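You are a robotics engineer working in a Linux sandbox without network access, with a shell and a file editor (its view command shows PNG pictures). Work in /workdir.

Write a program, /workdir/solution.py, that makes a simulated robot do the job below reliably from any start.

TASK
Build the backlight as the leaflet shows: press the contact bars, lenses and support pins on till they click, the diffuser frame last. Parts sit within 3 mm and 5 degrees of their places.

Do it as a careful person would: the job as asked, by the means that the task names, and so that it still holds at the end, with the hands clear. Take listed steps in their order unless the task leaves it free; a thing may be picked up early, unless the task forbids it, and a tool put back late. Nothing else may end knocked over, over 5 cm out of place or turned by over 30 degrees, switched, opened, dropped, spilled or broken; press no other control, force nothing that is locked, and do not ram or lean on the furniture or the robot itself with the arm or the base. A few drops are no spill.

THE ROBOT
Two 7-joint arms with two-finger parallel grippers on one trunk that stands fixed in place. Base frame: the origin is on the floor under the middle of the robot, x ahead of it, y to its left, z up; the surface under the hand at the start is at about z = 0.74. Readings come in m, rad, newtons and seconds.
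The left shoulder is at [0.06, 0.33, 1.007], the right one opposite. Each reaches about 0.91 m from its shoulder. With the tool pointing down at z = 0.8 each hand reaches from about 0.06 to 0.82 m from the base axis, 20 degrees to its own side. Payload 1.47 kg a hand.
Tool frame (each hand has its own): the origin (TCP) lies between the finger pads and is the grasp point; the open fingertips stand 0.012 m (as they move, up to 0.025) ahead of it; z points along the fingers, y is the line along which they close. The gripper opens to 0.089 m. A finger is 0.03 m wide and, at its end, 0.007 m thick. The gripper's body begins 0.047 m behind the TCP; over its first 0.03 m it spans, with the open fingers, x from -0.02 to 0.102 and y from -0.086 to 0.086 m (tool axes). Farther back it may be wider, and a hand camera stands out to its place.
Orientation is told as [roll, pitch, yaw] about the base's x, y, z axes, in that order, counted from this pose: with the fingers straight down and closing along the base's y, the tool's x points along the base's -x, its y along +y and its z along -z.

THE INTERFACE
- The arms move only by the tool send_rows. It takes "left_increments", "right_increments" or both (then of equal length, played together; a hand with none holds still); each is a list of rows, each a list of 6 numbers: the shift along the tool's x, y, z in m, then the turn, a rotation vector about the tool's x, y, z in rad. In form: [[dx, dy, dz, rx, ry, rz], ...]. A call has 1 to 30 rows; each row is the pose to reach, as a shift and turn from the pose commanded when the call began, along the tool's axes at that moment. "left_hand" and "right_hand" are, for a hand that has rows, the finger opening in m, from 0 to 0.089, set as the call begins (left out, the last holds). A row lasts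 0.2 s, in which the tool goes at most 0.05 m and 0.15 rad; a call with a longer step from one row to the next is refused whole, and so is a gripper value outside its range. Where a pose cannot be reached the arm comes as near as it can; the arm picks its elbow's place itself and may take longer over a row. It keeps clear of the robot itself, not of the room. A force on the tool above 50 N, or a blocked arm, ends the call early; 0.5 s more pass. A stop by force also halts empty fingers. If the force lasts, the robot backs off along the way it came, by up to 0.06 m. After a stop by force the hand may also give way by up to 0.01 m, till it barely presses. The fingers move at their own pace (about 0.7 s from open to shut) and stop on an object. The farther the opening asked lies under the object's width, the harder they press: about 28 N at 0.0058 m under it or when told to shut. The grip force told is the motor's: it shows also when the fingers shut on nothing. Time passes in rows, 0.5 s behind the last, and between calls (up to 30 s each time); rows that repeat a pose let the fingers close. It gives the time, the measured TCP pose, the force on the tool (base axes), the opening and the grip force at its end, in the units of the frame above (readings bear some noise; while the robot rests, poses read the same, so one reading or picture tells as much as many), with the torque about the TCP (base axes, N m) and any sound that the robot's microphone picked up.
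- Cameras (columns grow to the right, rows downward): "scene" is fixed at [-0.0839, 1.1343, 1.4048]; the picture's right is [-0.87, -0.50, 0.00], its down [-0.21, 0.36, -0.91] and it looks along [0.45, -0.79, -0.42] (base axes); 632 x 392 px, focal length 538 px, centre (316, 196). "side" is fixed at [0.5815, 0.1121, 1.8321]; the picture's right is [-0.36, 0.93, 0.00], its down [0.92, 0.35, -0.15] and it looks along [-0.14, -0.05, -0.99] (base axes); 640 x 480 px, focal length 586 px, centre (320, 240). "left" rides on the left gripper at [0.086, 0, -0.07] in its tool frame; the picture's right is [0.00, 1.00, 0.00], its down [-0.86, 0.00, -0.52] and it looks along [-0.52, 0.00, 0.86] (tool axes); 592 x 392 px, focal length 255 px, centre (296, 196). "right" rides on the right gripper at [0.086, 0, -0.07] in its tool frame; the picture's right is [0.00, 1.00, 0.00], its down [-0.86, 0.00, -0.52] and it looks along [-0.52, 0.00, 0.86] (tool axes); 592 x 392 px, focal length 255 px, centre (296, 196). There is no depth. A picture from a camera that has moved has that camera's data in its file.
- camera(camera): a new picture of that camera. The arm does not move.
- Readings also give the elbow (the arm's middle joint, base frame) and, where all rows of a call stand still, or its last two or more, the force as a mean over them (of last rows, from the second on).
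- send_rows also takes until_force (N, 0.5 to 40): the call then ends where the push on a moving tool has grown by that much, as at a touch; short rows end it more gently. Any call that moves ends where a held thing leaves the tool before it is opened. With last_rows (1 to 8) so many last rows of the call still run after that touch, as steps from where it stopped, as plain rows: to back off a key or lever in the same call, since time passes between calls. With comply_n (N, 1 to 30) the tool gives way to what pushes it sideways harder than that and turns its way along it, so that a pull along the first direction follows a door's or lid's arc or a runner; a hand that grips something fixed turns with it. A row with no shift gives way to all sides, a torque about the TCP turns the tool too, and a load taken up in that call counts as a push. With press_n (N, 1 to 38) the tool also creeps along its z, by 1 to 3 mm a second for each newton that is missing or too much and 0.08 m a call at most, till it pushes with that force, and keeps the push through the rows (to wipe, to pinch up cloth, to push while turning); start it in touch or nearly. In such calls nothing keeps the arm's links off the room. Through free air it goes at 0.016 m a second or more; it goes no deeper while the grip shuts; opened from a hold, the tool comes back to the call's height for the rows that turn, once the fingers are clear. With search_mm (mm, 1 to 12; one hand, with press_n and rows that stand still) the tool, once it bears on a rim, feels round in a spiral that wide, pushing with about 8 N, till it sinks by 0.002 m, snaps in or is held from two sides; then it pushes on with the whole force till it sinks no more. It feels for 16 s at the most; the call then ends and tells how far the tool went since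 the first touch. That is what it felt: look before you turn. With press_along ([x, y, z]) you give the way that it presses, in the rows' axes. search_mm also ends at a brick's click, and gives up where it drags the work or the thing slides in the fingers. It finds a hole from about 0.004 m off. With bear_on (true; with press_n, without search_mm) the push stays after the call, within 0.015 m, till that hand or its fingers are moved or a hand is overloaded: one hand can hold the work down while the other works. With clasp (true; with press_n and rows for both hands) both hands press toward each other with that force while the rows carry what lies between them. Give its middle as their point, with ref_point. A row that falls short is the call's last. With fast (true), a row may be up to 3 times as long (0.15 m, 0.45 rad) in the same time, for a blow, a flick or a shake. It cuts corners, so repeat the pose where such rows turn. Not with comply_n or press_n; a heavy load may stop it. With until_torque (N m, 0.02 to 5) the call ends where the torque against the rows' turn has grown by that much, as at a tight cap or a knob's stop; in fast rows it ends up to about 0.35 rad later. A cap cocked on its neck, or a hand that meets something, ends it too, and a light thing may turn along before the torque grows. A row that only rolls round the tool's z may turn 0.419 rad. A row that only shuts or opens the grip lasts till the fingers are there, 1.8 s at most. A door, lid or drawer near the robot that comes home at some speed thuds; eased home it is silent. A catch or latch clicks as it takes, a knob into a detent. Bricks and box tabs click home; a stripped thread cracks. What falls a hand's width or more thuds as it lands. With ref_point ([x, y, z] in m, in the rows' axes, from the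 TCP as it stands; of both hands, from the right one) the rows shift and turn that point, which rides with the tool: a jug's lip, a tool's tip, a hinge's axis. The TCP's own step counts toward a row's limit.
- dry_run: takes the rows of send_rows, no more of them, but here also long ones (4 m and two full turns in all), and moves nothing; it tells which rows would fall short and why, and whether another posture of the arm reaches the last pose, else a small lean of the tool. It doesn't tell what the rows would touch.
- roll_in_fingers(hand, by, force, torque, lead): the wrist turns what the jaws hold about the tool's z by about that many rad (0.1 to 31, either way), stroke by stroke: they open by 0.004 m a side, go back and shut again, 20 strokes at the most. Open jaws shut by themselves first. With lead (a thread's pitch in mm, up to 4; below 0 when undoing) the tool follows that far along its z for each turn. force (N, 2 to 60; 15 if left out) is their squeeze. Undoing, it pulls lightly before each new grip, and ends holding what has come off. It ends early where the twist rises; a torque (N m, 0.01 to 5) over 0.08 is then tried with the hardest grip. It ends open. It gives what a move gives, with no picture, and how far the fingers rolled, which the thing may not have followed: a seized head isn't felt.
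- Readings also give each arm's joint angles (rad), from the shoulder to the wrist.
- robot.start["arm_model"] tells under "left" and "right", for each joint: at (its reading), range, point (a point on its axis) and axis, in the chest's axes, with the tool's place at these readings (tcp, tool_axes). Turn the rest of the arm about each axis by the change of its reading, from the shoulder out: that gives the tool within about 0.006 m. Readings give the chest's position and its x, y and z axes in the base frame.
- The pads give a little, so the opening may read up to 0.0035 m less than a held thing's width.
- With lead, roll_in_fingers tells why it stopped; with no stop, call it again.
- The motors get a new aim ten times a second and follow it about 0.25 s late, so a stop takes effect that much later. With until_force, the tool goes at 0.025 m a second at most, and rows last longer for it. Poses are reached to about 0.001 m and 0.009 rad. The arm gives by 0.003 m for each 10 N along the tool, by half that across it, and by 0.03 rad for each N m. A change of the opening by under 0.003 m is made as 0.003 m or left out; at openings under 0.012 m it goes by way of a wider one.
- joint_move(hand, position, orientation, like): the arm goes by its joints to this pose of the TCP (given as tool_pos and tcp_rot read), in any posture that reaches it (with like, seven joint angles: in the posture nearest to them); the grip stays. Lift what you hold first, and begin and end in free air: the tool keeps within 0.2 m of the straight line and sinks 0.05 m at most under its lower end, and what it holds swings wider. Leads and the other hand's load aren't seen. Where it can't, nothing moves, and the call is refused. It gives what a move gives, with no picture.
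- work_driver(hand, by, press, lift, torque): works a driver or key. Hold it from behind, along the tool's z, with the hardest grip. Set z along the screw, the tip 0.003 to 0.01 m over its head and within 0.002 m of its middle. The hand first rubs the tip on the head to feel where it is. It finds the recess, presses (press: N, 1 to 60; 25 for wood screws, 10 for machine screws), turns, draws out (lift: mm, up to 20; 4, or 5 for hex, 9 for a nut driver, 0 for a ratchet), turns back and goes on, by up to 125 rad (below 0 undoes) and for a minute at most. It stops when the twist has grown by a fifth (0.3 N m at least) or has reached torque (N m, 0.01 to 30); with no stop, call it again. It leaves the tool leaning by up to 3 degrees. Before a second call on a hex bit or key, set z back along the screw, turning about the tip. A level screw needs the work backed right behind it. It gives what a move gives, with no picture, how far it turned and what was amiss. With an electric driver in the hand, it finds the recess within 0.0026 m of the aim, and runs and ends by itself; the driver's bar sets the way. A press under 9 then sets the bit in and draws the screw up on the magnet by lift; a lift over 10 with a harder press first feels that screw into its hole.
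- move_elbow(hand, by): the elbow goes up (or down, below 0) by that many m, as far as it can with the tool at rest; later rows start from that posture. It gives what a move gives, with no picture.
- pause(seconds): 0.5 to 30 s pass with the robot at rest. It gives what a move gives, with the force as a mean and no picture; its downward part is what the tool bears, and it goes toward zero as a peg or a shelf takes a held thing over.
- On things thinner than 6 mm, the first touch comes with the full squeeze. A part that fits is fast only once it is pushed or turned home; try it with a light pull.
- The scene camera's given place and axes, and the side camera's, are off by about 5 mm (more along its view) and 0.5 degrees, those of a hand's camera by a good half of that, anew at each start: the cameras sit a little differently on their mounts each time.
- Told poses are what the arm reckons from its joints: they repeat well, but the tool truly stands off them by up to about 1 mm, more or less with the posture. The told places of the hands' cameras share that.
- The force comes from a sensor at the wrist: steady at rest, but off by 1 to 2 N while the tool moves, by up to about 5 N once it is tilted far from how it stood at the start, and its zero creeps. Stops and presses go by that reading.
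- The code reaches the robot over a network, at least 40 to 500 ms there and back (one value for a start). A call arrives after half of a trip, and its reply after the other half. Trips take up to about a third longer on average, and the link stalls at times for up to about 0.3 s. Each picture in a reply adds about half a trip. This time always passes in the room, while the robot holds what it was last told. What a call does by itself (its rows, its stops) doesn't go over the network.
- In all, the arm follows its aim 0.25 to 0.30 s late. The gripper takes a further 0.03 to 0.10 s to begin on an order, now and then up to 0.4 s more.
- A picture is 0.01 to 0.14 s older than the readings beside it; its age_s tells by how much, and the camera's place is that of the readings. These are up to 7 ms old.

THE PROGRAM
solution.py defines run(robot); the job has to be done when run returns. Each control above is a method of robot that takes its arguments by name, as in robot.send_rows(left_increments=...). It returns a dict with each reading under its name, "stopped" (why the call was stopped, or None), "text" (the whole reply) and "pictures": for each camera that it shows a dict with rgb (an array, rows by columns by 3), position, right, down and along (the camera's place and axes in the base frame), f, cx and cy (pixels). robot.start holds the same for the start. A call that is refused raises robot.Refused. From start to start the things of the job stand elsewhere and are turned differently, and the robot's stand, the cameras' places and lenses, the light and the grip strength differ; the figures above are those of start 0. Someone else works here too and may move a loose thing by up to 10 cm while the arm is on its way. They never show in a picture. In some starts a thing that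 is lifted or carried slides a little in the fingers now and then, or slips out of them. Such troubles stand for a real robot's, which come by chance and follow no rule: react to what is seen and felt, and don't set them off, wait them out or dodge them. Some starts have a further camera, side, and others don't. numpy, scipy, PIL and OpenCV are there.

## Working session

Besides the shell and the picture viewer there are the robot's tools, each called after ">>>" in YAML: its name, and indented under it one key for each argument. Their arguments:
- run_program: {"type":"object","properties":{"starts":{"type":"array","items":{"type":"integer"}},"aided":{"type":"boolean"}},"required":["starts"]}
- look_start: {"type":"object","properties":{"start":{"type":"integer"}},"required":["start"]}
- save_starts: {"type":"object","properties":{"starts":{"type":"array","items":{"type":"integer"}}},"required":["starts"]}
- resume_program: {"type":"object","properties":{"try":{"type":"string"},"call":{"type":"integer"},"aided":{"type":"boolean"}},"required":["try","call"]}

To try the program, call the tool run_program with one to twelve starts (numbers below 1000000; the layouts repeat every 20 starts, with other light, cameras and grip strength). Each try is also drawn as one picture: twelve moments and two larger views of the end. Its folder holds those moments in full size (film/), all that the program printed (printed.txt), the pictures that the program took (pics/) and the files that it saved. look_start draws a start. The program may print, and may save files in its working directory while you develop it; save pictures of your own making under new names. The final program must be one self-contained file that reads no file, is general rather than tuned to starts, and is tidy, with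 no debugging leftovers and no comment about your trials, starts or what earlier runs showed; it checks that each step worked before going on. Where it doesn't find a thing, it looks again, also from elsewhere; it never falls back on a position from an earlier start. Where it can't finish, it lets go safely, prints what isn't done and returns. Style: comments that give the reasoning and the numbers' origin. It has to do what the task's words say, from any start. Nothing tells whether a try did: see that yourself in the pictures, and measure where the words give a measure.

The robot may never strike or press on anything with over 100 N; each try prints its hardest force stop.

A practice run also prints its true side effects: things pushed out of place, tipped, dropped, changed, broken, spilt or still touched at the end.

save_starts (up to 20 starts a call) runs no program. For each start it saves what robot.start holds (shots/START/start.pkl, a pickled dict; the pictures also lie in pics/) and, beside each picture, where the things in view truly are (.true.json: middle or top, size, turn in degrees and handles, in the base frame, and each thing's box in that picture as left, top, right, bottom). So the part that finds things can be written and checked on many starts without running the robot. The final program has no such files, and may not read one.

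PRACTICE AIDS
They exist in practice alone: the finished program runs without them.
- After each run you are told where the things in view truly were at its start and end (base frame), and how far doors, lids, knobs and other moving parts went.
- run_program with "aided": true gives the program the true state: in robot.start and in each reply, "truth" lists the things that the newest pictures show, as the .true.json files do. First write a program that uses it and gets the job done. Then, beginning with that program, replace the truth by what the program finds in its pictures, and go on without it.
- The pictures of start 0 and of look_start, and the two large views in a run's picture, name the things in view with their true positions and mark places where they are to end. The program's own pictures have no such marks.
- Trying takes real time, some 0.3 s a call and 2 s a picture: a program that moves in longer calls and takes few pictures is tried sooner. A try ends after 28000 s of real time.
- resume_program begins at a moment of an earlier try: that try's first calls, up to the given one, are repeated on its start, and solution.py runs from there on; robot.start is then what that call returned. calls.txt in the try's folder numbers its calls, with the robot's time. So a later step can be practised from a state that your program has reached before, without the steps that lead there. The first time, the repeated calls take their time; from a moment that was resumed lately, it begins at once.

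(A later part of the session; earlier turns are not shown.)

```bash
cd /workdir; cat parts/00_head.py parts/10_geometry.py parts/20_shapes.py
```

```text
"""Builds the backlight of the leaflet: LED strips, contact bars, lenses, pins, frame.

Every place comes from the hand cameras: a model of a thing's edges is fitted to the pictures.
The pan and the strips first serve as a target to calibrate those cameras. For each seat the
program then finds a loose part, looks at it closely, plans a grip that clears everything
near, measures how the part sits in the fingers, lowers it by touch and presses till it
clicks. A part that lies on its side or back is first stood up on a free patch of the board.

Lengths are metres, but the sizes in the shapes are millimetres. These sizes were measured on
the parts in calibrated pictures; those of the hand are from the robot's description.
"""
import heapq
import itertools
import re
from collections import Counter, deque
from types import SimpleNamespace

import cv2
import numpy as np
from scipy.spatial.transform import Rotation


# ---------------------------------------------------------------- geometry

MM = 0.001
UP = np.array([0.0, 0.0, 1.0])


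def turn(vector):
    """Rotation matrix of a rotation vector."""
    return cv2.Rodrigues(np.array(vector, float))[0]


def rotation_vector(axes):
    return Rotation.from_matrix(axes).as_rotvec()


def pose(place=(0, 0, 0), axes=np.eye(3)):
    """4 x 4 matrix of a frame that stands at `place` with these axes."""
    frame = np.eye(4)
    frame[:3, :3], frame[:3, 3] = axes, place
    return frame


def carry(frame, points):
    """Points given in `frame`, in the frame's parent."""
    return np.asarray(points) @ frame[:3, :3].T + frame[:3, 3]


def inverse(frame):
    return pose(-frame[:3, :3].T @ frame[:3, 3], frame[:3, :3].T)


def shifted(frame, shift):
    return pose(frame[:3, 3] + shift, frame[:3, :3])


def twisted(frame, twist):
    """The frame shifted by twist[:3] and turned about its own origin by twist[3:]."""
    return pose(frame[:3, 3] + twist[:3], turn(twist[3:]) @ frame[:3, :3])


def twist_between(start, end):
    """The twist that takes one frame to another."""
    return np.r_[end[:3, 3] - start[:3, 3], rotation_vector(end[:3, :3] @ start[:3, :3].T)]


def unit(vectors):
    vectors = np.asarray(vectors, float)
    return vectors / np.maximum(np.linalg.norm(vectors, axis=-1, keepdims=True), 1e-12)


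def angle_between(a, b):
    return float(np.arccos(np.clip(unit(a) @ unit(b), -1, 1)))


def swing(start, end):
    """Rotation vector of the shortest turn that takes one direction to another."""
    axis = np.cross(start, end)
    if np.linalg.norm(axis) < 1e-9:
        axis = np.cross(start, [0.6, 0.8, 0.0])
    return unit(axis) * angle_between(start, end)


def heading(vector):
    return float(np.arctan2(vector[1], vector[0]))


def distance(a, b):
    """Distance between the origins of two frames."""
    return float(np.linalg.norm(a[:3, 3] - b[:3, 3]))


def grid(*ranges):
    """All combinations of the given coordinates, one a row."""
    return np.stack(np.meshgrid(*ranges, indexing="ij"), -1).reshape(-1, len(ranges))


class Boxes:
    """Oriented boxes: what hides things from a camera and what a hand must miss."""

    def __init__(self, groups):
        """groups: pairs of a frame and its boxes, each box [low corner, high corner]."""
        groups = [(frame, boxes) for frame, boxes in groups if len(boxes)]
        self.axes = np.concatenate([np.tile(f[:3, :3], (len(b), 1, 1)) for f, b in groups])
        self.middles = np.concatenate([carry(f, b.mean(1)) for f, b in groups])
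        self.halves = np.concatenate([(b[:, 1] - b[:, 0]) / 2 for _, b in groups])

    def _local(self, points):
        return (points[None] - self.middles[:, None]) @ self.axes

    def _gaps(self, points):
        beyond = np.abs(self._local(points)) - self.halves[:, None]
        return np.linalg.norm(np.maximum(beyond, 0), axis=2) + np.minimum(beyond.max(2), 0)

    def gaps(self, points):
        """Distance from each point to the nearest box (below 0 inside one)."""
        return self._gaps(points).min(0)

    def room(self, frame, boxes, enough):
        """Least gap to the given boxes of a frame, `enough` at most. The gap of two boxes is the
        widest one along the 15 axes that can part them."""
        other = Boxes([(frame, boxes)])
        mine, theirs = np.nonzero(self._gaps(other.middles) < np.linalg.norm(other.halves, axis=1) + enough)
        if not len(mine):
            return enough
        a, b = self.axes[mine].transpose(0, 2, 1), other.axes[theirs].transpose(0, 2, 1)
        ways = np.concatenate([a, b, unit(np.cross(a[:, :, None], b[:, None]).reshape(-1, 9, 3))], 1)
        gaps = (np.abs(ways @ (self.middles[mine] - other.middles[theirs])[..., None])
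                - np.abs(ways @ self.axes[mine]) @ self.halves[mine, :, None]
                - np.abs(ways @ other.axes[theirs]) @ other.halves[theirs, :, None])
        return min(enough, float(gaps.max(1).min()))

    def hide(self, eye, points):
        """For each point: does a box stand between it and the eye?"""
        # The last 1.5 mm of a ray don't count, or a thing would hide its own edges.
        ends = points + 1.5 * MM * unit(eye - points)
        start = self._local(eye[None])
        run = self._local(ends) - start
        run[np.abs(run) < 1e-9] = 1e-9
        low = (-self.halves[:, None] - start) / run
        high = (self.halves[:, None] - start) / run
        enter, leave = np.minimum(low, high).max(2), np.maximum(low, high).min(2)
        return ((enter < leave) & (enter < 1) & (leave > 0)).any(0)


# ---------------------------------------------------------------- shapes

# How an edge looks: its inner side is brighter or darker, it is a thin dark line, or it is
# any change of colour (a part between the fingers is in their shadow).
BRIGHT, DARK, LINE, ANY = 1, -1, 2, 0


def box(xs, ys, zs):
    return np.array([sorted(xs), sorted(ys), sorted(zs)], float).T * MM


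def block(half_x, half_y, low, high, x=0, y=0):
    return box((x - half_x, x + half_x), (y - half_y, y + half_y), (low, high))


def walls(half_x, half_y, thick, low, high):
    """The four sides of an open box."""
    return ([box((s * half_x, s * (half_x - thick)), (-half_y, half_y), (low, high)) for s in (1, -1)]
            + [box((-half_x, half_x), (s * half_y, s * (half_y - thick)), (low, high)) for s in (1, -1)])


def edge_rows(points, tangents, look, facing):
    """Edge samples: point, tangent (inner side on its left), the direction that the camera has
    to be in for the edge to show (zero: any) and its look."""
    return np.column_stack([points * MM, tangents, facing, np.full(len(points), look)])


def wall_facing(tangents, side):
    """side 1: the edge shows with the wall outside it; -1: with the wall inside it; 0: always."""
    return side * np.cross(tangents, UP) - 0.1 * abs(side) * UP


def rectangle(half_x, half_y, z, look, side=0, x=0, y=0, pitch=5):
    corners = np.array([[1, -1], [1, 1], [-1, 1], [-1, -1], [1, -1]]) * [half_x, half_y] + [x, y]
    rows = []
    for a, b in zip(corners, corners[1:]):
        count = max(2, int(np.linalg.norm(b - a) / pitch))
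        share = (np.arange(count)[:, None] + 1) / (count + 1)
        tangents = np.tile(np.r_[unit(b - a), 0], (count, 1))
        points = np.column_stack([a + share * (b - a), np.full(count, z)])
        rows.append(edge_rows(points, tangents, look, wall_facing(tangents, side)))
    return np.vstack(rows)


def spokes(count):
    angles = (np.arange(count) + 0.5) * 2 * np.pi / count
    return np.column_stack([np.cos(angles), np.sin(angles), np.zeros(count)])


def circle(radius, z, look, side=0, x=0, y=0, count=24):
    tangents = np.cross(UP, spokes(count))
    return edge_rows(radius * spokes(count) + [x, y, z], tangents, look, wall_facing(tangents, side))


def revolved(*profile):
    """Corner points of a convex round body from its (radius, height) profile."""
    return np.vstack([radius * spokes(32) + [0, 0, z] for radius, z in profile]) * MM


def corners_of(one_box):
    return grid(*one_box.T)


class Shape:
    """boxes bound it; edges are its fixed edges; hulls are convex pieces whose outline depends
    on the view. A loose part is gripped across its x axis: there it is `width` thick and has a
    straight wall between the heights `wall`. The fingertips may come down to the height `tips`
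    without meeting what lies round its seat."""

    def __init__(self, name, boxes, edges=(), hulls=(), look=ANY, width=0, wall=(0, 0), tips=0, round_part=False):
        self.name, self.boxes, self.hulls, self.look = name, np.array(boxes), hulls, look
        self.edges = np.vstack(edges) if len(edges) else np.zeros((0, 10))
        self.width, self.wall, self.tips, self.round = width * MM, np.array(wall) * MM, tips * MM, round_part
        self.corners = np.vstack(hulls if round_part else [corners_of(one) for one in self.boxes])


# The pan's frame: origin under its middle on the board, x away from the robot, y along it.
RIB_X, POST_Y, LED_PITCH, STUD_Y, RIB_TOP, STRIP_TOP = 33, 83, 48, 24, 10, 12
RAIL_Y, RAIL_XS, RAIL_TOP = 66.5, (-185, -100), 9
BOARD_XS, BOARD_YS, TABLE_TOP = (-205, 115), (-380, 420), -10
SIDES = (1, -1)

PAN = Shape(
    "pan",
    boxes=walls(70, 120, 2.5, 0, 28) + [block(70, 120, 0, 3)]
    + [block(6, 93, 0, RIB_TOP, x=s * RIB_X) for s in SIDES]
    + [block(7.5, 7.5, 0, RIB_TOP, y=s * STUD_Y) for s in SIDES]
    + [block(2, 2, 0, 15, y=s * STUD_Y) for s in SIDES]
    + [block(1.7, 1.7, 0, 23, s * RIB_X, t * POST_Y) for s in SIDES for t in SIDES],
    edges=[rectangle(70, 120, 28, BRIGHT), rectangle(67.5, 117.5, 28, DARK, side=-1)]
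    + [rectangle(6, 93, RIB_TOP, BRIGHT, side=1, x=s * RIB_X) for s in SIDES]
    + [circle(7.5, RIB_TOP, BRIGHT, side=1, y=s * STUD_Y) for s in SIDES])

# What is fixed round the pan, in its frame: table, board, the board's two back walls, the
# brackets of the pan's nest and the rails that the strips come on.
BENCH = Shape(
    "bench",
    boxes=[block(900, 900, -60, TABLE_TOP), box(BOARD_XS, BOARD_YS, (TABLE_TOP, 0)),
           box((107, 115), (-380, -200), (TABLE_TOP, 42)), box((107, 115), (240, 420), (TABLE_TOP, 42))]
    + [box((s * 70, s * 78), (t * 106, t * 128), (0, 8)) for s in SIDES for t in SIDES]
    + [box((s * 56, s * 78), (t * 120, t * 128), (0, 8)) for s in SIDES for t in SIDES]
    + [box(RAIL_XS, (s * RAIL_Y - 3, s * RAIL_Y + 3), (0, RAIL_TOP)) for s in SIDES])

# The room's wall stands 0.26 m to the right of the board; hand and elbow stay 5 cm off it.
ROOM = np.array([box((-900, 900), (-900, -590), (-100, 900))])

# The leaflet's frame: origin in the middle of its lower edge, z out of the page, x up the page.
LEAFLET = Shape("leaflet", boxes=[box((0, 315), (-210, 210), (-200, 0))],
                edges=[rectangle(157, 210, 0, BRIGHT, x=157, pitch=8)])
LEAFLET_SLOPE, LEAFLET_LIP = np.radians(55.7), -3

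# A loose part's frame: origin in the middle of its underside, z up when it stands upright.
STRIP = Shape(
    "LED strip", width=18, wall=(0, 2), tips=-3.5, boxes=[block(9, 95, 0, 2)],
    edges=[rectangle(9, 95, 2, BRIGHT)]
    + [circle(8.15, 2, LINE, y=k * LED_PITCH)[np.abs(spokes(24)[:, 0]) < 0.8] for k in (-1, 0, 1)])
BAR = Shape(
    "contact bar", width=16, wall=(0, 11), tips=1.5, boxes=[block(8, 46, 0, 11)],
    hulls=[corners_of(block(8, 46, 0, 11))],
    edges=[rectangle(2.2, 22.2, 11, BRIGHT, pitch=3)] + [circle(2.6, 11, DARK, y=s * RIB_X, count=12) for s in SIDES])
LENS = Shape("lens", width=18, wall=(0, 5.6), tips=1, round_part=True, boxes=[block(9, 9, 0, 9)],
             hulls=[revolved((9, 0), (9, 5.6), (8, 7.5), (6.4, 8.6), (4, 9))])
PIN = Shape("support pin", width=14, wall=(0, 9), tips=1.5, round_part=True,
            boxes=[block(7, 7, 0, 9), block(3, 3, 9, 17.6)],
            hulls=[revolved((7, 0), (7, 9)), revolved((3.5, 9), (0.7, 17.6))])
DIFFUSER_TOP = 10.5
FRAME = Shape(
    "diffuser frame", width=8, wall=(11, 22), tips=12.5,
    boxes=walls(74, 124, 7.6, 0, 22) + [block(66, 116, 8, DIFFUSER_TOP)],
    edges=[rectangle(74, 124, 22, DARK, side=-1), rectangle(74, 124, 0, DARK, side=1),
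           rectangle(66.4, 116.4, 22, BRIGHT, side=1), rectangle(66.4, 116.4, DIFFUSER_TOP, BRIGHT, side=-1)])

# Rims that part a flat face (its edge rows and normal) from the wall beside it show as creases.
# A lens on its back shows little but its underside: its upright wall is as dark as the board.
RIMS = {PIN: [(circle(7, 9, ANY, side=1, count=32), UP), (circle(7, 0, ANY, side=1, count=32), -UP)],
        LENS: [(circle(9, 0, ANY, side=1, count=40), -UP)], BAR: [(rectangle(8, 46, 11, ANY, side=1, pitch=3), UP)]}
LENS_UNDERSIDE = circle(9, 0, BRIGHT, count=40) * [1, 1, 1, -1, -1, -1, 1, 1, 1, 1]


class Thing:
    """A shape at a pose."""

    def __init__(self, shape, frame):
        self.shape, self.frame = shape, frame
        self.seen = False  # whether it has been looked at closely, or only sighted
        self.fresh = False  # whether the robot has just put it there
        self.trouble = 0  # how often no grip was found for it
        self.score = 0  # how well it fitted the picture

    @property
    def middle(self):
        """Middle of its main body (for a pin, without the spike)."""
        return carry(self.frame, self.shape.boxes[0].mean(0) * UP)

    @property
    def axis(self):
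        return self.frame[:3, 2]

    @property
    def bottom(self):
        return float(carry(self.frame, self.shape.corners)[:, 2].min())

    @property
    def tilt(self):
        return angle_between(self.axis, UP)

    @property
    def solid(self):
        return self.frame, self.shape.boxes


def seat(shape, x, y, z, yaw=0):
    return Thing(shape, pose(np.array([x, y, z]) * MM, turn(np.radians(yaw) * UP)))


# The seats in the pan's frame, in the order of the leaflet's steps.
SEATS = ([seat(STRIP, s * RIB_X, 0, RIB_TOP) for s in SIDES]
         + [seat(BAR, 0, s * POST_Y, STRIP_TOP, yaw=90) for s in SIDES]
         + [seat(LENS, s * RIB_X, k * LED_PITCH, STRIP_TOP) for s in SIDES for k in (1, 0, -1)]
         + [seat(PIN, 0, s * STUD_Y, RIB_TOP) for s in SIDES]
         + [seat(FRAME, 0, 0, 20)])


def fingertip(opening):
    """How far the fingertips stand ahead of the TCP: they swing on 55 mm links, from 12 mm
    when open to 25.2 mm at an opening of 18.4 mm."""
    return (25.2 - 55 + np.sqrt(55 ** 2 - (opening / MM / 2 - 9.2) ** 2)) * MM


def hand_boxes(opening, grow=0):
    """The hand in its tool frame: two steps of each finger first, then knuckles, links, body,
    camera and wrist. `grow` widens the fingers outward, in mm."""
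    half, tip = opening / MM / 2, fingertip(opening) / MM
    steps = [(15, 7, tip - 17.5, tip + grow), (15, 11.5, tip - 40, tip - 17.5 + grow),
             (17, 18, tip - 55, tip - 40 + grow), (19, 38, -47, tip - 55 + grow)]
    fingers = [box((-wide - grow, wide + grow), (s * half, s * (half + thick + grow)), (back, front))
               for wide, thick, back, front in steps for s in SIDES]
    return np.array(fingers + [box((-20, 20), (-60, 60), (-77, -47)), box((20, 102), (-25, 25), (-95, -47)),
                               box((-42, 42), (-52, 52), (-150, -77)), block(45, 45, -290, -150)])


def finger_outline(opening):
    """The outline of the open fingers as the hand's own camera sees it, in the tool frame: of
    each finger the pad's far side and end, the tip, and the two steps of its back."""
    lines = [((-13.7, 0, -30), (-13.7, 0, -8)), ((-10, 0, -2.7), (10, 0, -2.7)), ((15, 3, -2.3), (15, 5.5, -2.3)),
             ((15, 7.9, -5), (15, 7.9, -14)), ((15, 9, -23), (15, 9, -33))]
    rows = []
    for (start, end), side in itertools.product(lines, SIDES):
        points = np.linspace(start, end, 3 + int(np.ptp([start, end], axis=0).max() / 2))
        points = (points + np.array([0, opening / 2, fingertip(opening)]) / MM) * [1, side, 1]
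        tangents = np.tile(-side * unit(points[-1] - points[0]), (len(points), 1))
        rows.append(edge_rows(points, tangents, DARK, 0 * points))
    return Shape("fingers", hand_boxes(opening)[:2], rows)
```

```bash
cd /workdir; cat parts/30_vision.py
```

```text
# ---------------------------------------------------------------- pictures and edge fits

# Slope of brightness (its share a pixel) from which on an edge counts as clear; the cameras'
# grain makes about a fifth of this.
CLEAR_EDGE = 0.08


def lookup(image, pixels):
    """Values of the image at pixel positions of shape (rows, columns, 2)."""
    pixels = pixels.astype(np.float32)
    return cv2.remap(image, pixels[..., 0], pixels[..., 1], cv2.INTER_LINEAR, borderMode=cv2.BORDER_REPLICATE)


class View:
    """A hand camera's picture, with the camera's pose and the hand as it stood."""

    def __init__(self, picture, tool, mount, opening):
        self.rgb = np.asarray(picture["rgb"], np.float32)
        self.camera = tool @ mount
        self.focal, self.centre = picture["f"], np.array([picture["cx"], picture["cy"]]) - 0.5
        self.tool, self.hand = tool, (tool, hand_boxes(opening, grow=1.5)[:8])
        self.fingers = Thing(finger_outline(opening), tool)
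        smooth = cv2.GaussianBlur(self.rgb, (0, 0), 0.6)
        self.slopes = [cv2.Sobel(smooth, -1, dx, 1 - dx, ksize=1) / 2 for dx in (1, 0)]
        self.grey_slopes = np.dstack([slope.mean(2) for slope in self.slopes])
        self.level = cv2.GaussianBlur(self.rgb.mean(2), (0, 0), 2) + 10

    @property
    def eye(self):
        return self.camera[:3, 3]

    def local(self, points):
        return (points - self.eye) @ self.camera[:3, :3]

    def project(self, points):
        local = self.local(points)
        return self.focal * local[..., :2] / np.maximum(local[..., 2:], 1e-3) + self.centre

    def sees(self, points, cover=()):
        """Which points are in the picture, hidden neither by the hand nor by `cover`."""
        inside = (np.abs(self.project(points) - self.centre) < self.centre - 4).all(1)
        if inside.any():
            inside[inside] = ~Boxes([self.hand, *cover]).hide(self.eye, points[inside])
        return inside

    def colours(self, points):
        return lookup(self.rgb, self.project(points)[None])[0]

    def outline(self, thing):
        """Edge rows, in the thing's frame, of the outline of its convex pieces."""
        toward = unit(self.eye - thing.frame[:3, 3]) @ thing.frame[:3, :3]
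        if thing.shape is LENS and thing.tilt > np.radians(165):
            return [LENS_UNDERSIDE]
        rings = []
        for hull in thing.shape.hulls:
            pixels = self.project(carry(thing.frame, hull)).astype(np.float32)
            order = cv2.convexHull(pixels, clockwise=True, returnPoints=False).ravel()
            order = np.r_[order, order[0]]
            rings.append((hull[order], pixels[order]))
        rows = [rim for rim, face in RIMS.get(thing.shape, ()) if toward @ face > 0.25]
        for points, pixels in rings:
            run = np.r_[0, np.cumsum(np.linalg.norm(np.diff(pixels, axis=0), axis=1))]
            at = np.linspace(0, run[-1], int(np.clip(run[-1] / 2, 8, 120)), endpoint=False)
            k = np.searchsorted(run, at, side="right") - 1
            share = ((at - run[k]) / (run[k + 1] - run[k]))[:, None]
            samples = points[k] + share * (points[k + 1] - points[k])
            ring = edge_rows(samples / MM, unit(points[k + 1] - points[k]), thing.shape.look, 0 * samples)
            for _, other in rings:
                if other is not pixels:
                    spots = self.project(carry(thing.frame, ring[:, :3]))
                    ring = ring[[cv2.pointPolygonTest(other, tuple(spot), True) < -0.3 for spot in spots]]
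            rows.append(ring)
        return rows

    def edges(self, thing, cover=(), shaded=False):
        """The thing's edge samples that should show: points, inward picture normals, looks."""
        rows = np.vstack([thing.shape.edges, *self.outline(thing)])
        axes = thing.frame[:3, :3]
        points = carry(thing.frame, rows[:, :3])
        shows = np.sum((rows[:, 6:9] @ axes.T) * (self.eye - points), 1) >= 0
        if thing is not self.fingers:
            shows &= self.sees(points, cover if thing.shape.hulls else [*cover, thing.solid])
        rows, points = rows[shows], points[shows]
        along = unit(self.project(points + 1e-4 * rows[:, 3:6] @ axes.T) - self.project(points))
        return points, along[:, ::-1] * [1, -1], np.full(len(rows), ANY) if shaded else rows[:, 9]

    def response(self, pixels, normals, looks):
        """How strongly each sample's edge shows at its row of pixel positions, in grey a pixel."""
        normals = normals[:, None].astype(np.float32)

        def across(where, rows):
            return np.sum(lookup(self.grey_slopes, where) * normals[rows], -1)

        strength = np.zeros(pixels.shape[:2], np.float32)
        step, line, either = np.abs(looks) == 1, looks == LINE, looks == ANY
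        if step.any():
            strength[step] = looks[step, None] * across(pixels[step], step)
        if line.any():
            strength[line] = (across(pixels[line] + 0.9 * normals[line], line)
                              - across(pixels[line] - 0.9 * normals[line], line)) / 2
        if either.any():
            # A change of colour along the edge belongs to some other edge that crosses it.
            right, down = (lookup(slope, pixels[either]) for slope in self.slopes)
            nx, ny = normals[either][..., :1], normals[either][..., 1:]
            strength[either] = (np.sqrt(np.mean((right * nx + down * ny) ** 2, -1))
                                - 0.7 * np.sqrt(np.mean((right * ny - down * nx) ** 2, -1)))
        return strength

    def match(self, points, normals, looks, reach):
        """For each sample: how far (px) along its normal the edge lies, and how clear it is."""
        offsets = np.arange(-reach - 0.5, reach + 0.6, 0.5)
        pixels = self.project(points)[:, None]
        profile = self.response(pixels + offsets[:, None] * normals[:, None], normals, looks)
        profile /= lookup(self.level, pixels)
        before, peak, after = profile[:, :-2], profile[:, 1:-1], profile[:, 2:]
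        # Of two edges in reach the nearer one wins, unless it is much weaker.
        worth = np.sqrt(np.maximum(peak, 0)) * np.exp(-0.5 * (offsets[1:-1] / reach) ** 2)
        worth[(peak < before) | (peak < after)] = 0
        best = np.arange(len(points)), worth.argmax(1)
        bend = np.minimum(before[best] - 2 * peak[best] + after[best], -1e-9)
        fine = np.clip(0.25 * (before[best] - after[best]) / bend, -0.25, 0.25)
        return offsets[1:-1][best[1]] + fine, np.tanh(peak[best] / CLEAR_EDGE) * (worth[best] > 0)


def support(thing, views, cover=(), shaded=False):
    """The share of the thing's edges that the pictures bear out to within about 0.7 px."""
    found = [np.zeros(0)]
    for view in views:
        points, normals, looks = view.edges(thing, cover, shaded)
        if len(points):
            offset, clear = view.match(points, normals, looks, 2)
            found.append(clear * np.exp(-0.5 * (offset / 0.7) ** 2))
    found = np.concatenate(found)
    # A few samples fit anything, so they count as if there were 25 at least.
    return float(found.sum() / max(len(found), 25))


def slide(thing, views, shifts, cover=(), shaded=False):
    """How well the thing's edges lie on the pictures' for each of the given shifts."""
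    total, count = np.zeros(len(shifts)), 0
    for view in views:
        points, normals, looks = view.edges(thing, cover, shaded)
        if len(points):
            every = slice(None, None, 1 + len(points) // 150)
            pixels = view.project(points[every, None] + shifts)
            strength = view.response(pixels, normals[every], looks[every]) / lookup(view.level, pixels)
            total += np.tanh(np.maximum(strength, 0) / (2 * CLEAR_EDGE)).sum(0)
            count += len(pixels)
    return total / max(count, 25)


def freedom(x=0, y=0, z=0, roll=0, pitch=0, yaw=0, axes=np.eye(3)):
    """The ways that a fit may move a thing, as twists of the size that is to be expected:
    shifts (mm) along and turns (degrees) about the given axes."""
    sizes = np.r_[np.array([x, y, z]) * MM, np.radians([roll, pitch, yaw])]
    return (np.kron(np.eye(2), axes.T) * sizes[:, None])[sizes > 0]


def fit(loose, views, cover=(), shaded=False, mount_freedom=np.zeros((0, 6)), reaches=(4, 3, 2, 2)):
    """Moves things (pairs of a thing and its freedom) till their edges lie on the pictures'.
    With mount_freedom the camera's mount, shared by the views, is fitted too; the outline of
    the open fingers, whose place is known, then counts as well."""
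    ways = [way for _, way in loose] + [mount_freedom]
    ends = np.cumsum([0] + [len(way) for way in ways])
    spans = [slice(a, b) for a, b in zip(ends, ends[1:])]
    frames, cameras = [thing.frame for thing, _ in loose], [view.camera for view in views]
    amounts = np.zeros(ends[-1])
    for reach in reaches:
        rows, misses, weights = [], [], []
        for view in views:
            known = [(view.fingers, freedom(), slice(0))] if len(mount_freedom) else []
            for thing, way, span in [(*pair, span) for pair, span in zip(loose, spans)] + known:
                points, normals, looks = view.edges(thing, cover, shaded)
                if not len(points):
                    continue
                miss, clear = view.match(points, normals, looks, reach)
                # Change of the picture position along the normal for a shift of the point.
                local = view.local(points)
                slope = np.column_stack([normals, -np.sum(normals * local[:, :2], 1) / local[:, 2]])
                slope *= view.focal / local[:, 2:]
                world = slope @ view.camera[:3, :3].T
                row = np.zeros((len(points), len(amounts)))
                row[:, span] = np.hstack([world, np.cross(points - thing.frame[:3, 3], world)]) @ way.T
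                row[:, spans[-1]] = -np.hstack([slope, np.cross(local, slope)]) @ mount_freedom.T
                rows.append(row), misses.append(miss), weights.append(clear)
        if not rows:
            return
        rows, misses, weights = np.vstack(rows), np.concatenate(misses), np.concatenate(weights)
        step = np.zeros(len(amounts))
        for _ in range(4):
            # Cauchy weights drop samples that caught some other edge; neighbouring samples
            # err alike, so each counts as if it were 1 px unsure.
            weight = weights / (1 + ((misses - rows @ step) / (0.25 * reach)) ** 2)
            step = np.linalg.solve(rows.T @ (rows * weight[:, None]) + np.eye(len(step)),
                                   rows.T @ (weight * misses) - amounts)
        amounts += step
        for (thing, way), span, frame in zip(loose, spans, frames):
            thing.frame = twisted(frame, amounts[span] @ way)
        for view, camera in zip(views, cameras):
            view.camera = camera @ twisted(np.eye(4), amounts[spans[-1]] @ mount_freedom)


def settle(thing, views, span, way, cover=(), shaded=False, heights=(0,)):
    """Looks for the thing within `span` of its pose, fits it there and gives the support."""
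    steps = np.linspace(-span, span, 2 * int(np.clip(span / MM, 3, 15)) + 1)
    shifts = grid(steps, steps, heights)
    thing.frame = shifted(thing.frame, shifts[slide(thing, views, shifts, cover, shaded).argmax()])
    fit([(thing, way)], views, cover, shaded)
    return support(thing, views, cover, shaded)


def centre_on_fingers(views):
    """Shifts the views' camera in its mount till the open fingers show where they are. It may
    be off by 5 mm across its view and by twice that along it."""
    across, along = np.arange(-6, 6.1, 1) * MM, np.arange(-12, 12.1, 1) * MM
    shifts = grid(across, across, along)
    scores = sum(slide(view.fingers, [view], -shifts @ view.camera[:3, :3].T) for view in views)
    for view in views:
        view.camera = view.camera @ pose(shifts[scores.argmax()])
```

```bash
cd /workdir; cat parts/40_scene.py
```

```text
# ---------------------------------------------------------------- the scene

# The table is at about 0.74 m and the board is 10 mm thick; the fit of the pan corrects this.
BOARD_HEIGHT = 0.75
# Where a part may be, in the pan's frame (mm): the board and a hand's width round it.
SEARCH_XS, SEARCH_YS = (-235, 250), (-500, 520)
# Least support for a fit to count. True things get 0.6 to 0.95, chance fits stay under 0.45.
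FOUND = 0.5
# From up to this far a pin is 11 px wide, enough to be noticed.
SIGHT = 0.33

# First guesses come from nested rectangles (half width, half length in mm, weight of the band)
# laid over a top view of the brightness; for the pan of how little green there is, and for a
# bar of the brightness and redness of its copper.
PATTERNS = {PAN: [(66, 116, 1), (76, 126, 0), (90, 140, -1)],
            STRIP: [(8, 94, 1), (10, 96, 0), (16, 102, -1)],
            BAR: [(2.5, 22, 1), (3.5, 24, 0), (7.5, 45, -1)],
            FRAME: [(58, 108, 1), (66, 116, 0), (74, 124, -1)]}


def top_view(view, xs, ys, z, cover=()):
    """The picture laid on the plane at height z (rows along x), and where it shows that plane."""
    points = grid(xs, ys, [z])
    shape = len(xs), len(ys)
    steep = unit(view.eye - points)[:, 2] > 0.45
    steep[steep] = view.sees(points[steep], cover)
    return lookup(view.rgb, view.project(points).reshape(*shape, 2)), steep.reshape(shape)


def greenness(rgb):
    """About 0.3 on the board, in its shadows too, and about 0 on everything else."""
    return (rgb[..., 1] - rgb[..., 0]) / (rgb[..., 1] + rgb[..., 0] + 10)


def peaks(score, count, apart):
    """The highest local maxima of a map, as (row, column)."""
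    tops = np.argwhere((score >= cv2.dilate(score, np.ones((apart, apart)))) & (score > 0))
    return tops[np.argsort(-score[tuple(tops.T)])[:count]]


def guesses(view, shape, z):
    """Poses for a pan, strip, bar or frame that lies level with its underside at z, the
    likeliest first."""
    pitch = 4 * MM if shape in (PAN, FRAME) else 2 * MM
    xs, ys = (np.arange(-0.45, 0.45, pitch) + view.eye[k] for k in (0, 1))
    rgb, valid = top_view(view, xs, ys, z + (1 if shape is BAR else 0.7) * shape.corners[:, 2].max())
    if not valid.any():
        return []
    layer = -np.clip(greenness(rgb), 0, 0.15) if shape is PAN else np.log(rgb.mean(2) + 10)
    if shape is BAR:
        layer += 2 * np.maximum(np.log((rgb[..., 0] + 10) / (rgb[..., 2] + 10)), 0)
    layer = np.where(valid, layer, np.median(layer[valid])).astype(np.float32)
    reach = int(np.hypot(*PATTERNS[shape][-1][:2]) * MM / pitch) + 1
    steps = np.arange(-reach, reach + 1) * pitch
    yaws = np.radians(np.arange(-90, 90, 3 if shape is STRIP else 6))
    scores = []
    for yaw in yaws:
        local = np.abs(grid(steps, steps) @ turn(yaw * UP)[:2, :2]).reshape(len(steps), -1, 2)
        kernel, inner = np.zeros(local.shape[:2], np.float32), False
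        for half_x, half_y, weight in PATTERNS[shape]:
            inside = (local[..., 0] <= half_x * MM) & (local[..., 1] <= half_y * MM)
            band = inside & np.logical_not(inner)
            kernel[band], inner = weight / max(band.sum(), 1), inside
        scores.append(cv2.filter2D(layer, -1, kernel))
    scores = np.array(scores)
    return [pose((xs[i], ys[j], z), turn(yaws[scores[:, i, j].argmax()] * UP))
            for i, j in peaks(scores.max(0) * valid, 60, 15)]


def coloured_like(part, view):
    """Whether a part has the colours of one: shadows and corners can have its edges, but not these."""
    def colour(xs, ys, z):
        points = carry(part.frame, grid(xs, ys, [z]) * MM)
        points = points[view.sees(points)]
        return np.median(view.colours(points), 0) + 5 if len(points) >= 4 else np.full(3, np.nan)

    along = np.linspace(-1, 1, 9)
    if part.shape.round:
        # Lenses and pins are about twice as light as the board or the table round them.
        top = view.colours(part.middle + (np.vstack([1.5 * spokes(8), 4 * spokes(12)]) + 3 * UP) * MM).mean(1)
        return np.median(top) > 1.25 * np.percentile(view.colours(part.middle + 15 * MM * spokes(24)).mean(1), 80)
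    if part.shape is STRIP:
        return colour([-6, 6], 70 * along, 2).min() > 1.3 * colour([-15, 15], 50 * along, 0).min()
    if part.shape is BAR:
        stripe, body = colour([0], 18 * along, 11), colour([-5.5, 5.5], 40 * along, 11)
        # A highlight bleaches the copper.
        return stripe[0] > 1.3 * body[0] and (stripe[0] / stripe[2] > 1.25 * body[0] / body[2] or stripe[0] > 240)
    return colour(50 * along, 100 * along, DIFFUSER_TOP).mean() > 2 * colour([-70, 70], 110 * along, 22).mean()


def evenness(lens, views, cover):
    """From 1 to -1, whether a lens's underside looks flat where it should show; 0 if it doesn't
    show. A flat face varies by 1 to 2 % about a smooth slope, a dome by 5 % and more."""
    disc = np.vstack([radius * MM * spokes(24) for radius in (1.5, 3, 4.5, 5.5, 6.5, 7.5)])
    points, verdicts = carry(lens.frame, disc), []
    for view in views:
        shows = view.sees(points, cover)
        if unit(view.eye - lens.middle) @ lens.axis < -0.4 and shows.mean() > 0.5:
            grey = view.colours(points[shows]).mean(1) + 5
            slope = np.column_stack([disc[shows, :2], np.ones(len(grey))])
            rough = np.std(grey - slope @ np.linalg.lstsq(slope, grey, rcond=None)[0]) / np.median(grey)
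            verdicts.append(np.clip(np.log2(0.035 / (rough + 1e-4)), -1, 1))
    return float(np.mean(verdicts)) if verdicts else 0


def lyings(thorough):
    """The ways that a small part can lie: shape, tilt (degrees), heading of its axis and how
    much less likely that is. Other tilts than these first ones need something to lean on."""
    ways = [(LENS, 0, 0, 0), (LENS, 180, 0, 0), (PIN, 0, 0, 0)]
    ways += [(PIN, 90, k, 0) for k in range(0, 360, 15 if thorough else 45)]
    if thorough:
        ways += [(LENS, tilt, k, 0.06) for tilt in (28, 56, 90, 122, 150) for k in range(0, 360, 20)]
        ways += [(PIN, tilt, k, 0.08) for tilt in (50, 126) for k in range(0, 360, 30)]
    else:
        ways += [(LENS, 70, k, 0.06) for k in range(0, 360, 60)]
    return ways


def resting_freedom(part):
    """How a fit may move a part that lies on the bench."""
    if not part.shape.round:
        return freedom(4, 4, 0.7, yaw=4)
    if abs(part.frame[2, 2]) > 0.999:
        return freedom(3, 3, 0.7)
    axes = turn(heading(part.frame[:3, 2]) * UP)
    if part.shape is PIN and abs(part.frame[2, 2]) < 0.01:
        return freedom(3, 3, 0.7, yaw=10)
    return freedom(3, 3, 2, pitch=12, yaw=10, axes=axes)


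class Scene:
    """What is known of the bench: the pan with what is seated in it, and the loose things."""

    def __init__(self):
        self.pan = None
        self.leaflet = None
        self.seated = []  # things in the pan's frame
        self.loose = []  # things in the base frame
        self.spots = np.zeros((0, 3))  # places where a part could lie, in the base frame
        self.worth = np.zeros(0)  # for each, how much it is worth a look: 0 once it has been seen
        self.hunches = []  # sightings too weak to count, for when nothing better is left
        self.blanks = []  # places where a part was sighted but a close look showed none
        self.pan_in_doubt = False  # whether a loose part may lie in the pan

    def at(self, x, y, z=0):
        """Base frame place of a point given in the pan's frame, in mm."""
        return carry(self.pan.frame, np.array([x, y, z]) * MM)

    def placed(self, part):
        """A seated part in the base frame."""
        return Thing(part.shape, self.pan.frame @ part.frame)

    def fixed(self):
        solids = [self.pan.solid, (self.pan.frame, BENCH.boxes)]
        solids += [self.placed(part).solid for part in self.seated]
        return solids + ([self.leaflet.solid] if self.leaflet else [])

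    def solids(self, but=None):
        return self.fixed() + [thing.solid for thing in self.loose if thing is not but]

    def floor(self, points):
        """Height of the highest wide, level surface under each point."""
        boxes = [BENCH.boxes[0], BENCH.boxes[1], PAN.boxes[4]]
        boxes += [np.sort(carry(part.frame, STRIP.boxes[0]), 0) for part in self.seated if part.shape is STRIP]
        boxes, local = np.array(boxes), carry(inverse(self.pan.frame), points)[:, None, :2]
        under = ((local >= boxes[:, 0, :2]) & (local <= boxes[:, 1, :2])).all(2)
        return self.pan.frame[2, 3] + np.where(under, boxes[:, 1, 2], TABLE_TOP * MM).max(1)

    def in_pan(self, point):
        return (np.abs(carry(inverse(self.pan.frame), point)[:2]) < PAN.corners.max(0)[:2]).all()

    def may_lie_at(self, point):
        """Whether a loose part is looked for there. The pan is full of things that look like
        one, so it is searched only when a part has gone missing."""
        x, y, _ = carry(inverse(self.pan.frame), point) / MM
        within = SEARCH_XS[0] < x < SEARCH_XS[1] and SEARCH_YS[0] < y < SEARCH_YS[1]
        return within and (self.pan_in_doubt or not self.in_pan(point))

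    # The pan and the leaflet

    def find_pan(self, view):
        """Looks for the pan all over the picture."""
        height = self.pan.frame[2, 3] if self.pan else BOARD_HEIGHT
        cover = lambda pan: [(pan.frame @ part.frame, part.shape.boxes) for part in self.seated]
        pans = [Thing(PAN, frame) for frame in guesses(view, PAN, height)[:4]]
        for pan in pans:
            settle(pan, [view], 0.016, freedom(5, 5, 8, yaw=4), cover(pan))
        scores = [settle(pan, [view], 0.004, freedom(5, 5, 8, yaw=4), cover(pan)) for pan in pans]
        if not pans or max(scores) < FOUND:
            return False
        self.pan = pans[int(np.argmax(scores))]
        return True

    def track_pan(self, view, cover=()):
        """Fits the pan, with the strips that are seated in it, afresh: the board is loose, and
        each arm's reckoning is off by up to 1 mm in a way that depends on its posture."""
        strips = [part for part in self.seated if part.shape is STRIP]
        edges = [np.column_stack([carry(part.frame, STRIP.edges[:, :3]), STRIP.edges[:, 3:6] @ part.frame[:3, :3].T,
                                  STRIP.edges[:, 6:]]) for part in strips]
        whole = Thing(Shape("pan", PAN.boxes, [PAN.edges, *edges]), self.pan.frame)
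        cover = [*cover, *(self.placed(part).solid for part in self.seated)]
        # A search could slide it along edges that leave one direction open, so none is made first.
        for span in (0, 0.015):
            whole.frame = self.pan.frame
            if settle(whole, [view], span, freedom(2, 2, 1.5, yaw=0.7), cover) > FOUND:
                self.pan.frame = whole.frame
                return True
        return False

    def shows_seated(self, seat, view):
        """Whether the picture shows the seat's part within 2.5 mm and 2 degrees of its place."""
        cover = [solid for solid in self.fixed() if seat.shape is not FRAME]
        place, part = self.placed(seat), self.placed(seat)
        fit([(part, freedom(1.5, 1.5, 1, 0 if seat.shape.round else 1, 0, 1, place.frame[:3, :3]))], [view], cover)
        turned = angle_between(part.frame[:3, 1], place.frame[:3, 1])
        return (support(part, [view], cover) > FOUND - 0.1 and distance(part.frame, place.frame) < 2.5 * MM
                and turned < np.radians(2))

    def find_leaflet(self, views):
        """The leaflet stands somewhere behind the board and leans away from the robot."""
        shifts = grid(np.arange(-60, 61, 2), np.arange(-160, 161, 5), [0]) * MM @ self.pan.frame[:3, :3].T
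        cover, tries = self.fixed()[:2], []
        for yaw in np.radians(np.arange(-14, 15, 1.5)):
            axes = self.pan.frame[:3, :3] @ turn(yaw * UP) @ turn([0, -LEAFLET_SLOPE, 0])
            page = Thing(LEAFLET, pose(self.at(175, 0, LEAFLET_LIP), axes))
            scores = slide(page, views, shifts, cover)
            tries.append((scores.max(), Thing(LEAFLET, shifted(page.frame, shifts[scores.argmax()]))))
        page = max(tries, key=lambda entry: entry[0])[1]
        fit([(page, freedom(4, 6, 1, yaw=2))], views, cover, reaches=(6, 4, 3, 2))
        if support(page, views, cover) < 0.25:
            # Not seen: keep clear of all the places where it could stand.
            axes = self.pan.frame[:3, :3] @ turn([0, -LEAFLET_SLOPE, 0])
            page = Thing(Shape("leaflet", [box((0, 330), (-330, 330), (-200, 0))]), pose(self.at(150, 0, TABLE_TOP), axes))
        self.leaflet = page

    # Loose parts

    def begin_search(self):
        """Counts the whole bench as unseen; the board is the likelier place for a part."""
        local = grid(np.arange(*SEARCH_XS, 15), np.arange(*SEARCH_YS, 15), [0])
        spots = carry(self.pan.frame, local * MM)
        spots[:, 2] = self.floor(spots) + 7 * MM
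        free = Boxes(self.fixed()).gaps(spots) > 4 * MM
        off_board = np.maximum(0, np.maximum([BOARD_XS[0], BOARD_YS[0]] - local[:, :2],
                                             local[:, :2] - [BOARD_XS[1], BOARD_YS[1]])).max(1)
        self.spots, self.worth = spots[free], np.where(off_board < 45, 1, 0.2)[free]
        self.blanks = []

    def unseen(self, around):
        """The places not yet seen, and their worth for a part that is expected near `around`."""
        spots, worth = self.spots[self.worth > 0], self.worth[self.worth > 0]
        return spots, worth * np.where(np.linalg.norm((spots - around)[:, :2], axis=1) < 0.25, 1, 0.15)

    def doubt(self, place):
        """A part may have been moved, or have fallen, to anywhere within 13 cm of this place."""
        self.worth[np.linalg.norm((self.spots - place)[:, :2], axis=1) < 0.13] = 2

    def take_in(self, view):
        """Notes all loose things that the picture shows, and drops those that it shows to be gone."""
        self.loose = [thing for thing in self.loose if not self.is_gone(thing, view)]
        for shape in (FRAME, STRIP, BAR):
            if sum(part.shape is shape for part in self.seated) < sum(part.shape is shape for part in SEATS):
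                self.find_long(view, shape)
        self.find_small(view)
        near = (self.worth > 0) & (np.linalg.norm(self.spots - view.eye, axis=1) < SIGHT)
        near[near] = view.sees(self.spots[near], self.fixed())
        self.worth[near] = 0

    def is_gone(self, thing, view):
        """Whether the picture shows the thing's place well, but not the thing."""
        cover = self.solids(but=thing)
        near = np.linalg.norm(thing.middle - view.eye) < (0.8 if thing.shape.round else 1.3) * SIGHT
        if not near or self.share_in_view(thing, view, cover) < 0.75:
            return False
        return settle(Thing(thing.shape, thing.frame), [view], 0.004, resting_freedom(thing), cover) < FOUND - 0.15

    @staticmethod
    def share_in_view(thing, view, cover):
        """The share of a thing's upper face that the picture would show."""
        low, high = thing.shape.corners.min(0), thing.shape.corners.max(0)
        points = carry(thing.frame, grid(*np.linspace(low, high, 5).T[:2], [(low[2] + high[2]) / 2]))
        points[:, 2] = carry(thing.frame, thing.shape.corners)[:, 2].max()
        return view.sees(points, cover).mean()

    def candidates(self, shape):
        """The sighted things that may be a part of this shape, the most promising first. From
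        afar a lens and a pin can be mistaken for each other."""
        things = [thing for thing in self.loose
                  if thing.shape is shape or (shape.round and thing.shape.round and not thing.seen)]
        return sorted(things, key=lambda thing: (thing.trouble, thing.shape is not shape, not thing.fresh,
                                                 distance(thing.frame, self.pan.frame) - thing.score))

    def leads(self, shape):
        """The hunches that may be a part of this shape, the strongest first."""
        things = [thing for thing in self.hunches if thing.shape is shape or (shape.round and thing.shape.round)]
        return sorted(things, key=lambda thing: -thing.score)

    def sighted(self, part, view):
        """Notes a fit from a search picture as a part or as a hunch."""
        part.score -= 0 if coloured_like(part, view) else 0.15
        rivals = [other for other in self.loose if self.same_place(part, other)]
        if (any(other.seen or other.score > part.score for other in rivals)
                or any(np.linalg.norm((place - part.middle)[:2]) < 0.008 for place in self.blanks)):
            return
        if part.score > FOUND and coloured_like(part, view) and not self.in_pan(part.middle):
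            self.remember(part)
        elif part.score > FOUND - 0.2:
            # What shows in several pictures is more likely to be there.
            alike = [part] + [other for other in self.hunches if self.same_place(part, other)]
            self.hunches = [other for other in self.hunches if other not in alike]
            best, *others = sorted(alike, key=lambda thing: -thing.score)
            best.score += 0.1 * sum(other.score for other in others)
            self.hunches.append(best)

    def remember(self, part):
        """Adds a part, in place of any that was thought to lie there."""
        self.hunches = [other for other in self.hunches if not self.same_place(part, other)]
        for other in self.loose:
            if self.same_place(part, other):
                part.trouble = other.trouble
        self.loose = [other for other in self.loose if not self.same_place(part, other)] + [part]

    def forget(self, part):
        self.loose = [other for other in self.loose if other is not part]
        self.hunches = [other for other in self.hunches if other is not part]

    @staticmethod
    def same_place(a, b):
        if a.shape.round and b.shape.round:
            return np.linalg.norm((a.middle - b.middle)[:2]) < 0.011
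        half = a.shape.corners.max(0)
        spine = carry(inverse(a.frame) @ b.frame, grid([0], np.linspace(-half[1], half[1], 25), [0]))
        return a.shape is b.shape and (np.abs(spine[:, :2]) < half[:2] * [1.5, 1]).all(1).any()

    def grounded(self, part, view):
        """A level part, slid along the line of sight till it lies on the rails or the floor."""
        x, y, _ = carry(inverse(self.pan.frame), part.middle) / MM
        on_rails = part.shape is STRIP and RAIL_XS[0] - 10 < x < RAIL_XS[1] + 10 and abs(y) < 40
        rise = self.floor(part.middle[None])[0] + on_rails * RAIL_TOP * MM - part.bottom
        line = view.eye - part.middle
        return Thing(part.shape, shifted(part.frame, rise * line / line[2]))

    def find_long(self, view, shape):
        """Notes the strips, bars or frames that the picture shows."""
        cover, solids = [self.pan.solid], Boxes(self.fixed())
        height = self.pan.frame[2, 3] + (RAIL_TOP * MM if shape is STRIP else 0)
        parts = [self.grounded(Thing(shape, frame), view) for frame in guesses(view, shape, height)]
        parts = [part for part in parts
                 if self.may_lie_at(part.middle) and solids.gaps(part.middle[None] + 4 * MM * UP)[0] > 4 * MM]
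        for part in parts[:5 if shape is BAR else 3]:
            settle(part, [view], 0.009, resting_freedom(part), cover)
            part.score = settle(part, [view], 0.003, resting_freedom(part), cover)
            # A piece of it fits in more ways than one.
            part.score *= self.share_in_view(part, view, cover)
            self.sighted(part, view)

    def confirm(self, thing, views):
        """What close views show at the place where a thing was sighted; None if nothing."""
        if thing.shape.round:
            part, score = self.identify(thing.middle, views)
        else:
            part, cover = Thing(thing.shape, thing.frame), [self.pan.solid]
            settle(part, views, 0.012, resting_freedom(part), cover)
            score = settle(part, views, 0.003, resting_freedom(part), cover) * coloured_like(part, views[0])
        if score < FOUND:
            self.blanks.append(thing.middle)
            return None
        part.seen, part.score, part.trouble = True, score, thing.trouble
        self.remember(part)
        return part

    def refit(self, part, view):
        """Fits a part once more, from right over it. False if it isn't there any more."""
        cover = self.solids(but=part)
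        if part.shape.round and not view.sees(part.middle[None] + 5 * MM * UP, cover)[0]:
            return True
        again = Thing(part.shape, part.frame)
        way, span = (freedom(2, 2, 0.3), 3 * MM) if part.shape.round else (freedom(2, 2, 0.7, yaw=1), 5 * MM)
        if settle(again, [view], span, way, cover) < FOUND - 0.1 or distance(again.frame, part.frame) > 1.3 * span:
            return False
        part.frame = again.frame
        return True

    def fit_held(self, part, view):
        """Fits a part that is in the fingers, and gives its support. It can only have slid and
        turned in the plane of the pads."""
        axes = view.tool[:3, :3]
        way = (freedom(2, 0.4, 0.5, axes=axes) if part.shape.round else
               freedom(2, 0.5, 1, 2, 1, 0.5, axes) if part.shape is FRAME else freedom(2, 0.4, 0.5, 0.5, 2, 0.5, axes))
        fit([(part, way)], [view], shaded=part.shape.round, reaches=(6, 4, 3, 2, 2))
        return support(part, [view], shaded=part.shape.round)

    def find_small(self, view):
        """Notes the lenses and pins that the picture shows: blobs of their size, lighter or less
        green than what is round them, whose outline fits."""
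        pitch, height = 1.5 * MM, self.pan.frame[2, 3] + 4 * MM
        xs, ys = (np.arange(-0.3, 0.3, pitch) + view.eye[k] for k in (0, 1))
        rgb, valid = top_view(view, xs, ys, height)
        layer = cv2.GaussianBlur(np.log(rgb[..., 2] + 10) - 2 * greenness(rgb), (0, 0), 4.5 * MM / pitch)
        xx, yy, xy = (cv2.Sobel(layer, -1, a, b, ksize=3) / 4 for a, b in ((2, 0), (0, 2), (1, 1)))
        # The lesser curvature is high on a blob but not on a line or an edge.
        blob = (-(xx + yy) / 2 - np.hypot((xx - yy) / 2, xy)) * (4.5 * MM / pitch) ** 2
        cover = self.fixed() + [thing.solid for thing in self.loose if not thing.shape.round]
        solids = Boxes(cover)
        for i, j in peaks(((blob - 0.012) * valid).astype(np.float32), 60, 7):
            place = np.array([xs[i], ys[j], height])
            for _ in range(2):
                drop = (self.floor(place[None])[0] + 6 * MM - view.eye[2]) / (place - view.eye)[2]
                place = view.eye + drop * (place - view.eye)
            known = [part.middle for part in self.loose if part.shape.round] + self.blanks
            if (self.may_lie_at(place) and solids.gaps(place[None])[0] > 2 * MM and view.sees(place[None], cover)[0]
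                    and not any(np.linalg.norm((other - place)[:2]) < 0.008 for other in known)):
                part, part.score = self.identify(place, [view], thorough=False)
                self.sighted(part, view)

    def identify(self, place, views, thorough=True):
        """The small part near `place` and the way it lies: each posture is slid over the
        pictures, the best few are fitted, and the one with the most support wins."""
        cover = self.fixed() + [thing.solid for thing in self.loose if not thing.shape.round]
        steps = np.arange(-8, 8.1, 1) * MM if thorough else np.arange(-6, 6.1, 1.5) * MM
        shifts = grid(steps, steps, [0])
        ground = self.floor(place[None])[0]
        shifts[:, 2] = self.floor(place + shifts) - ground
        solids, tries = Boxes(cover), []
        for shape, tilt, bearing, doubt in lyings(thorough):
            part = Thing(shape, pose(axes=turn(np.radians(bearing) * UP) @ turn([0, np.radians(tilt), 0])))
            part.frame = shifted(part.frame, np.r_[(place - part.middle)[:2], ground - part.bottom])
            scores = slide(part, views, shifts, cover)
            part.frame = shifted(part.frame, shifts[scores.argmax()])
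            round_it = np.r_[part.middle[:2], part.bottom + 4 * MM] + 12 * MM * spokes(16)
            if tilt % 90 == 0 or solids.gaps(round_it).min() < 0:
                tries.append((scores.max() - doubt, doubt, part))
        flat, tilted = tries[:3], sorted(tries[3:], key=lambda entry: -entry[0])
        lying, leaning = [e for e in tilted if not e[1]], [e for e in tilted if e[1]]
        finals = []
        for _, doubt, part in flat + (lying[:3] + leaning[:8] if thorough else lying[:1] + leaning[:1]):
            fit([(part, resting_freedom(part))], views, cover, reaches=(2, 2, 2))
            even = 0.3 * evenness(part, views, cover) if part.shape is LENS else 0
            score = support(part, views, cover) - doubt + min(even, 0)
            finals.append((score + max(even, 0) * (score > FOUND - 0.1) / 2, part))
        score, part = max(finals, key=lambda entry: entry[0])
        return part, score
```

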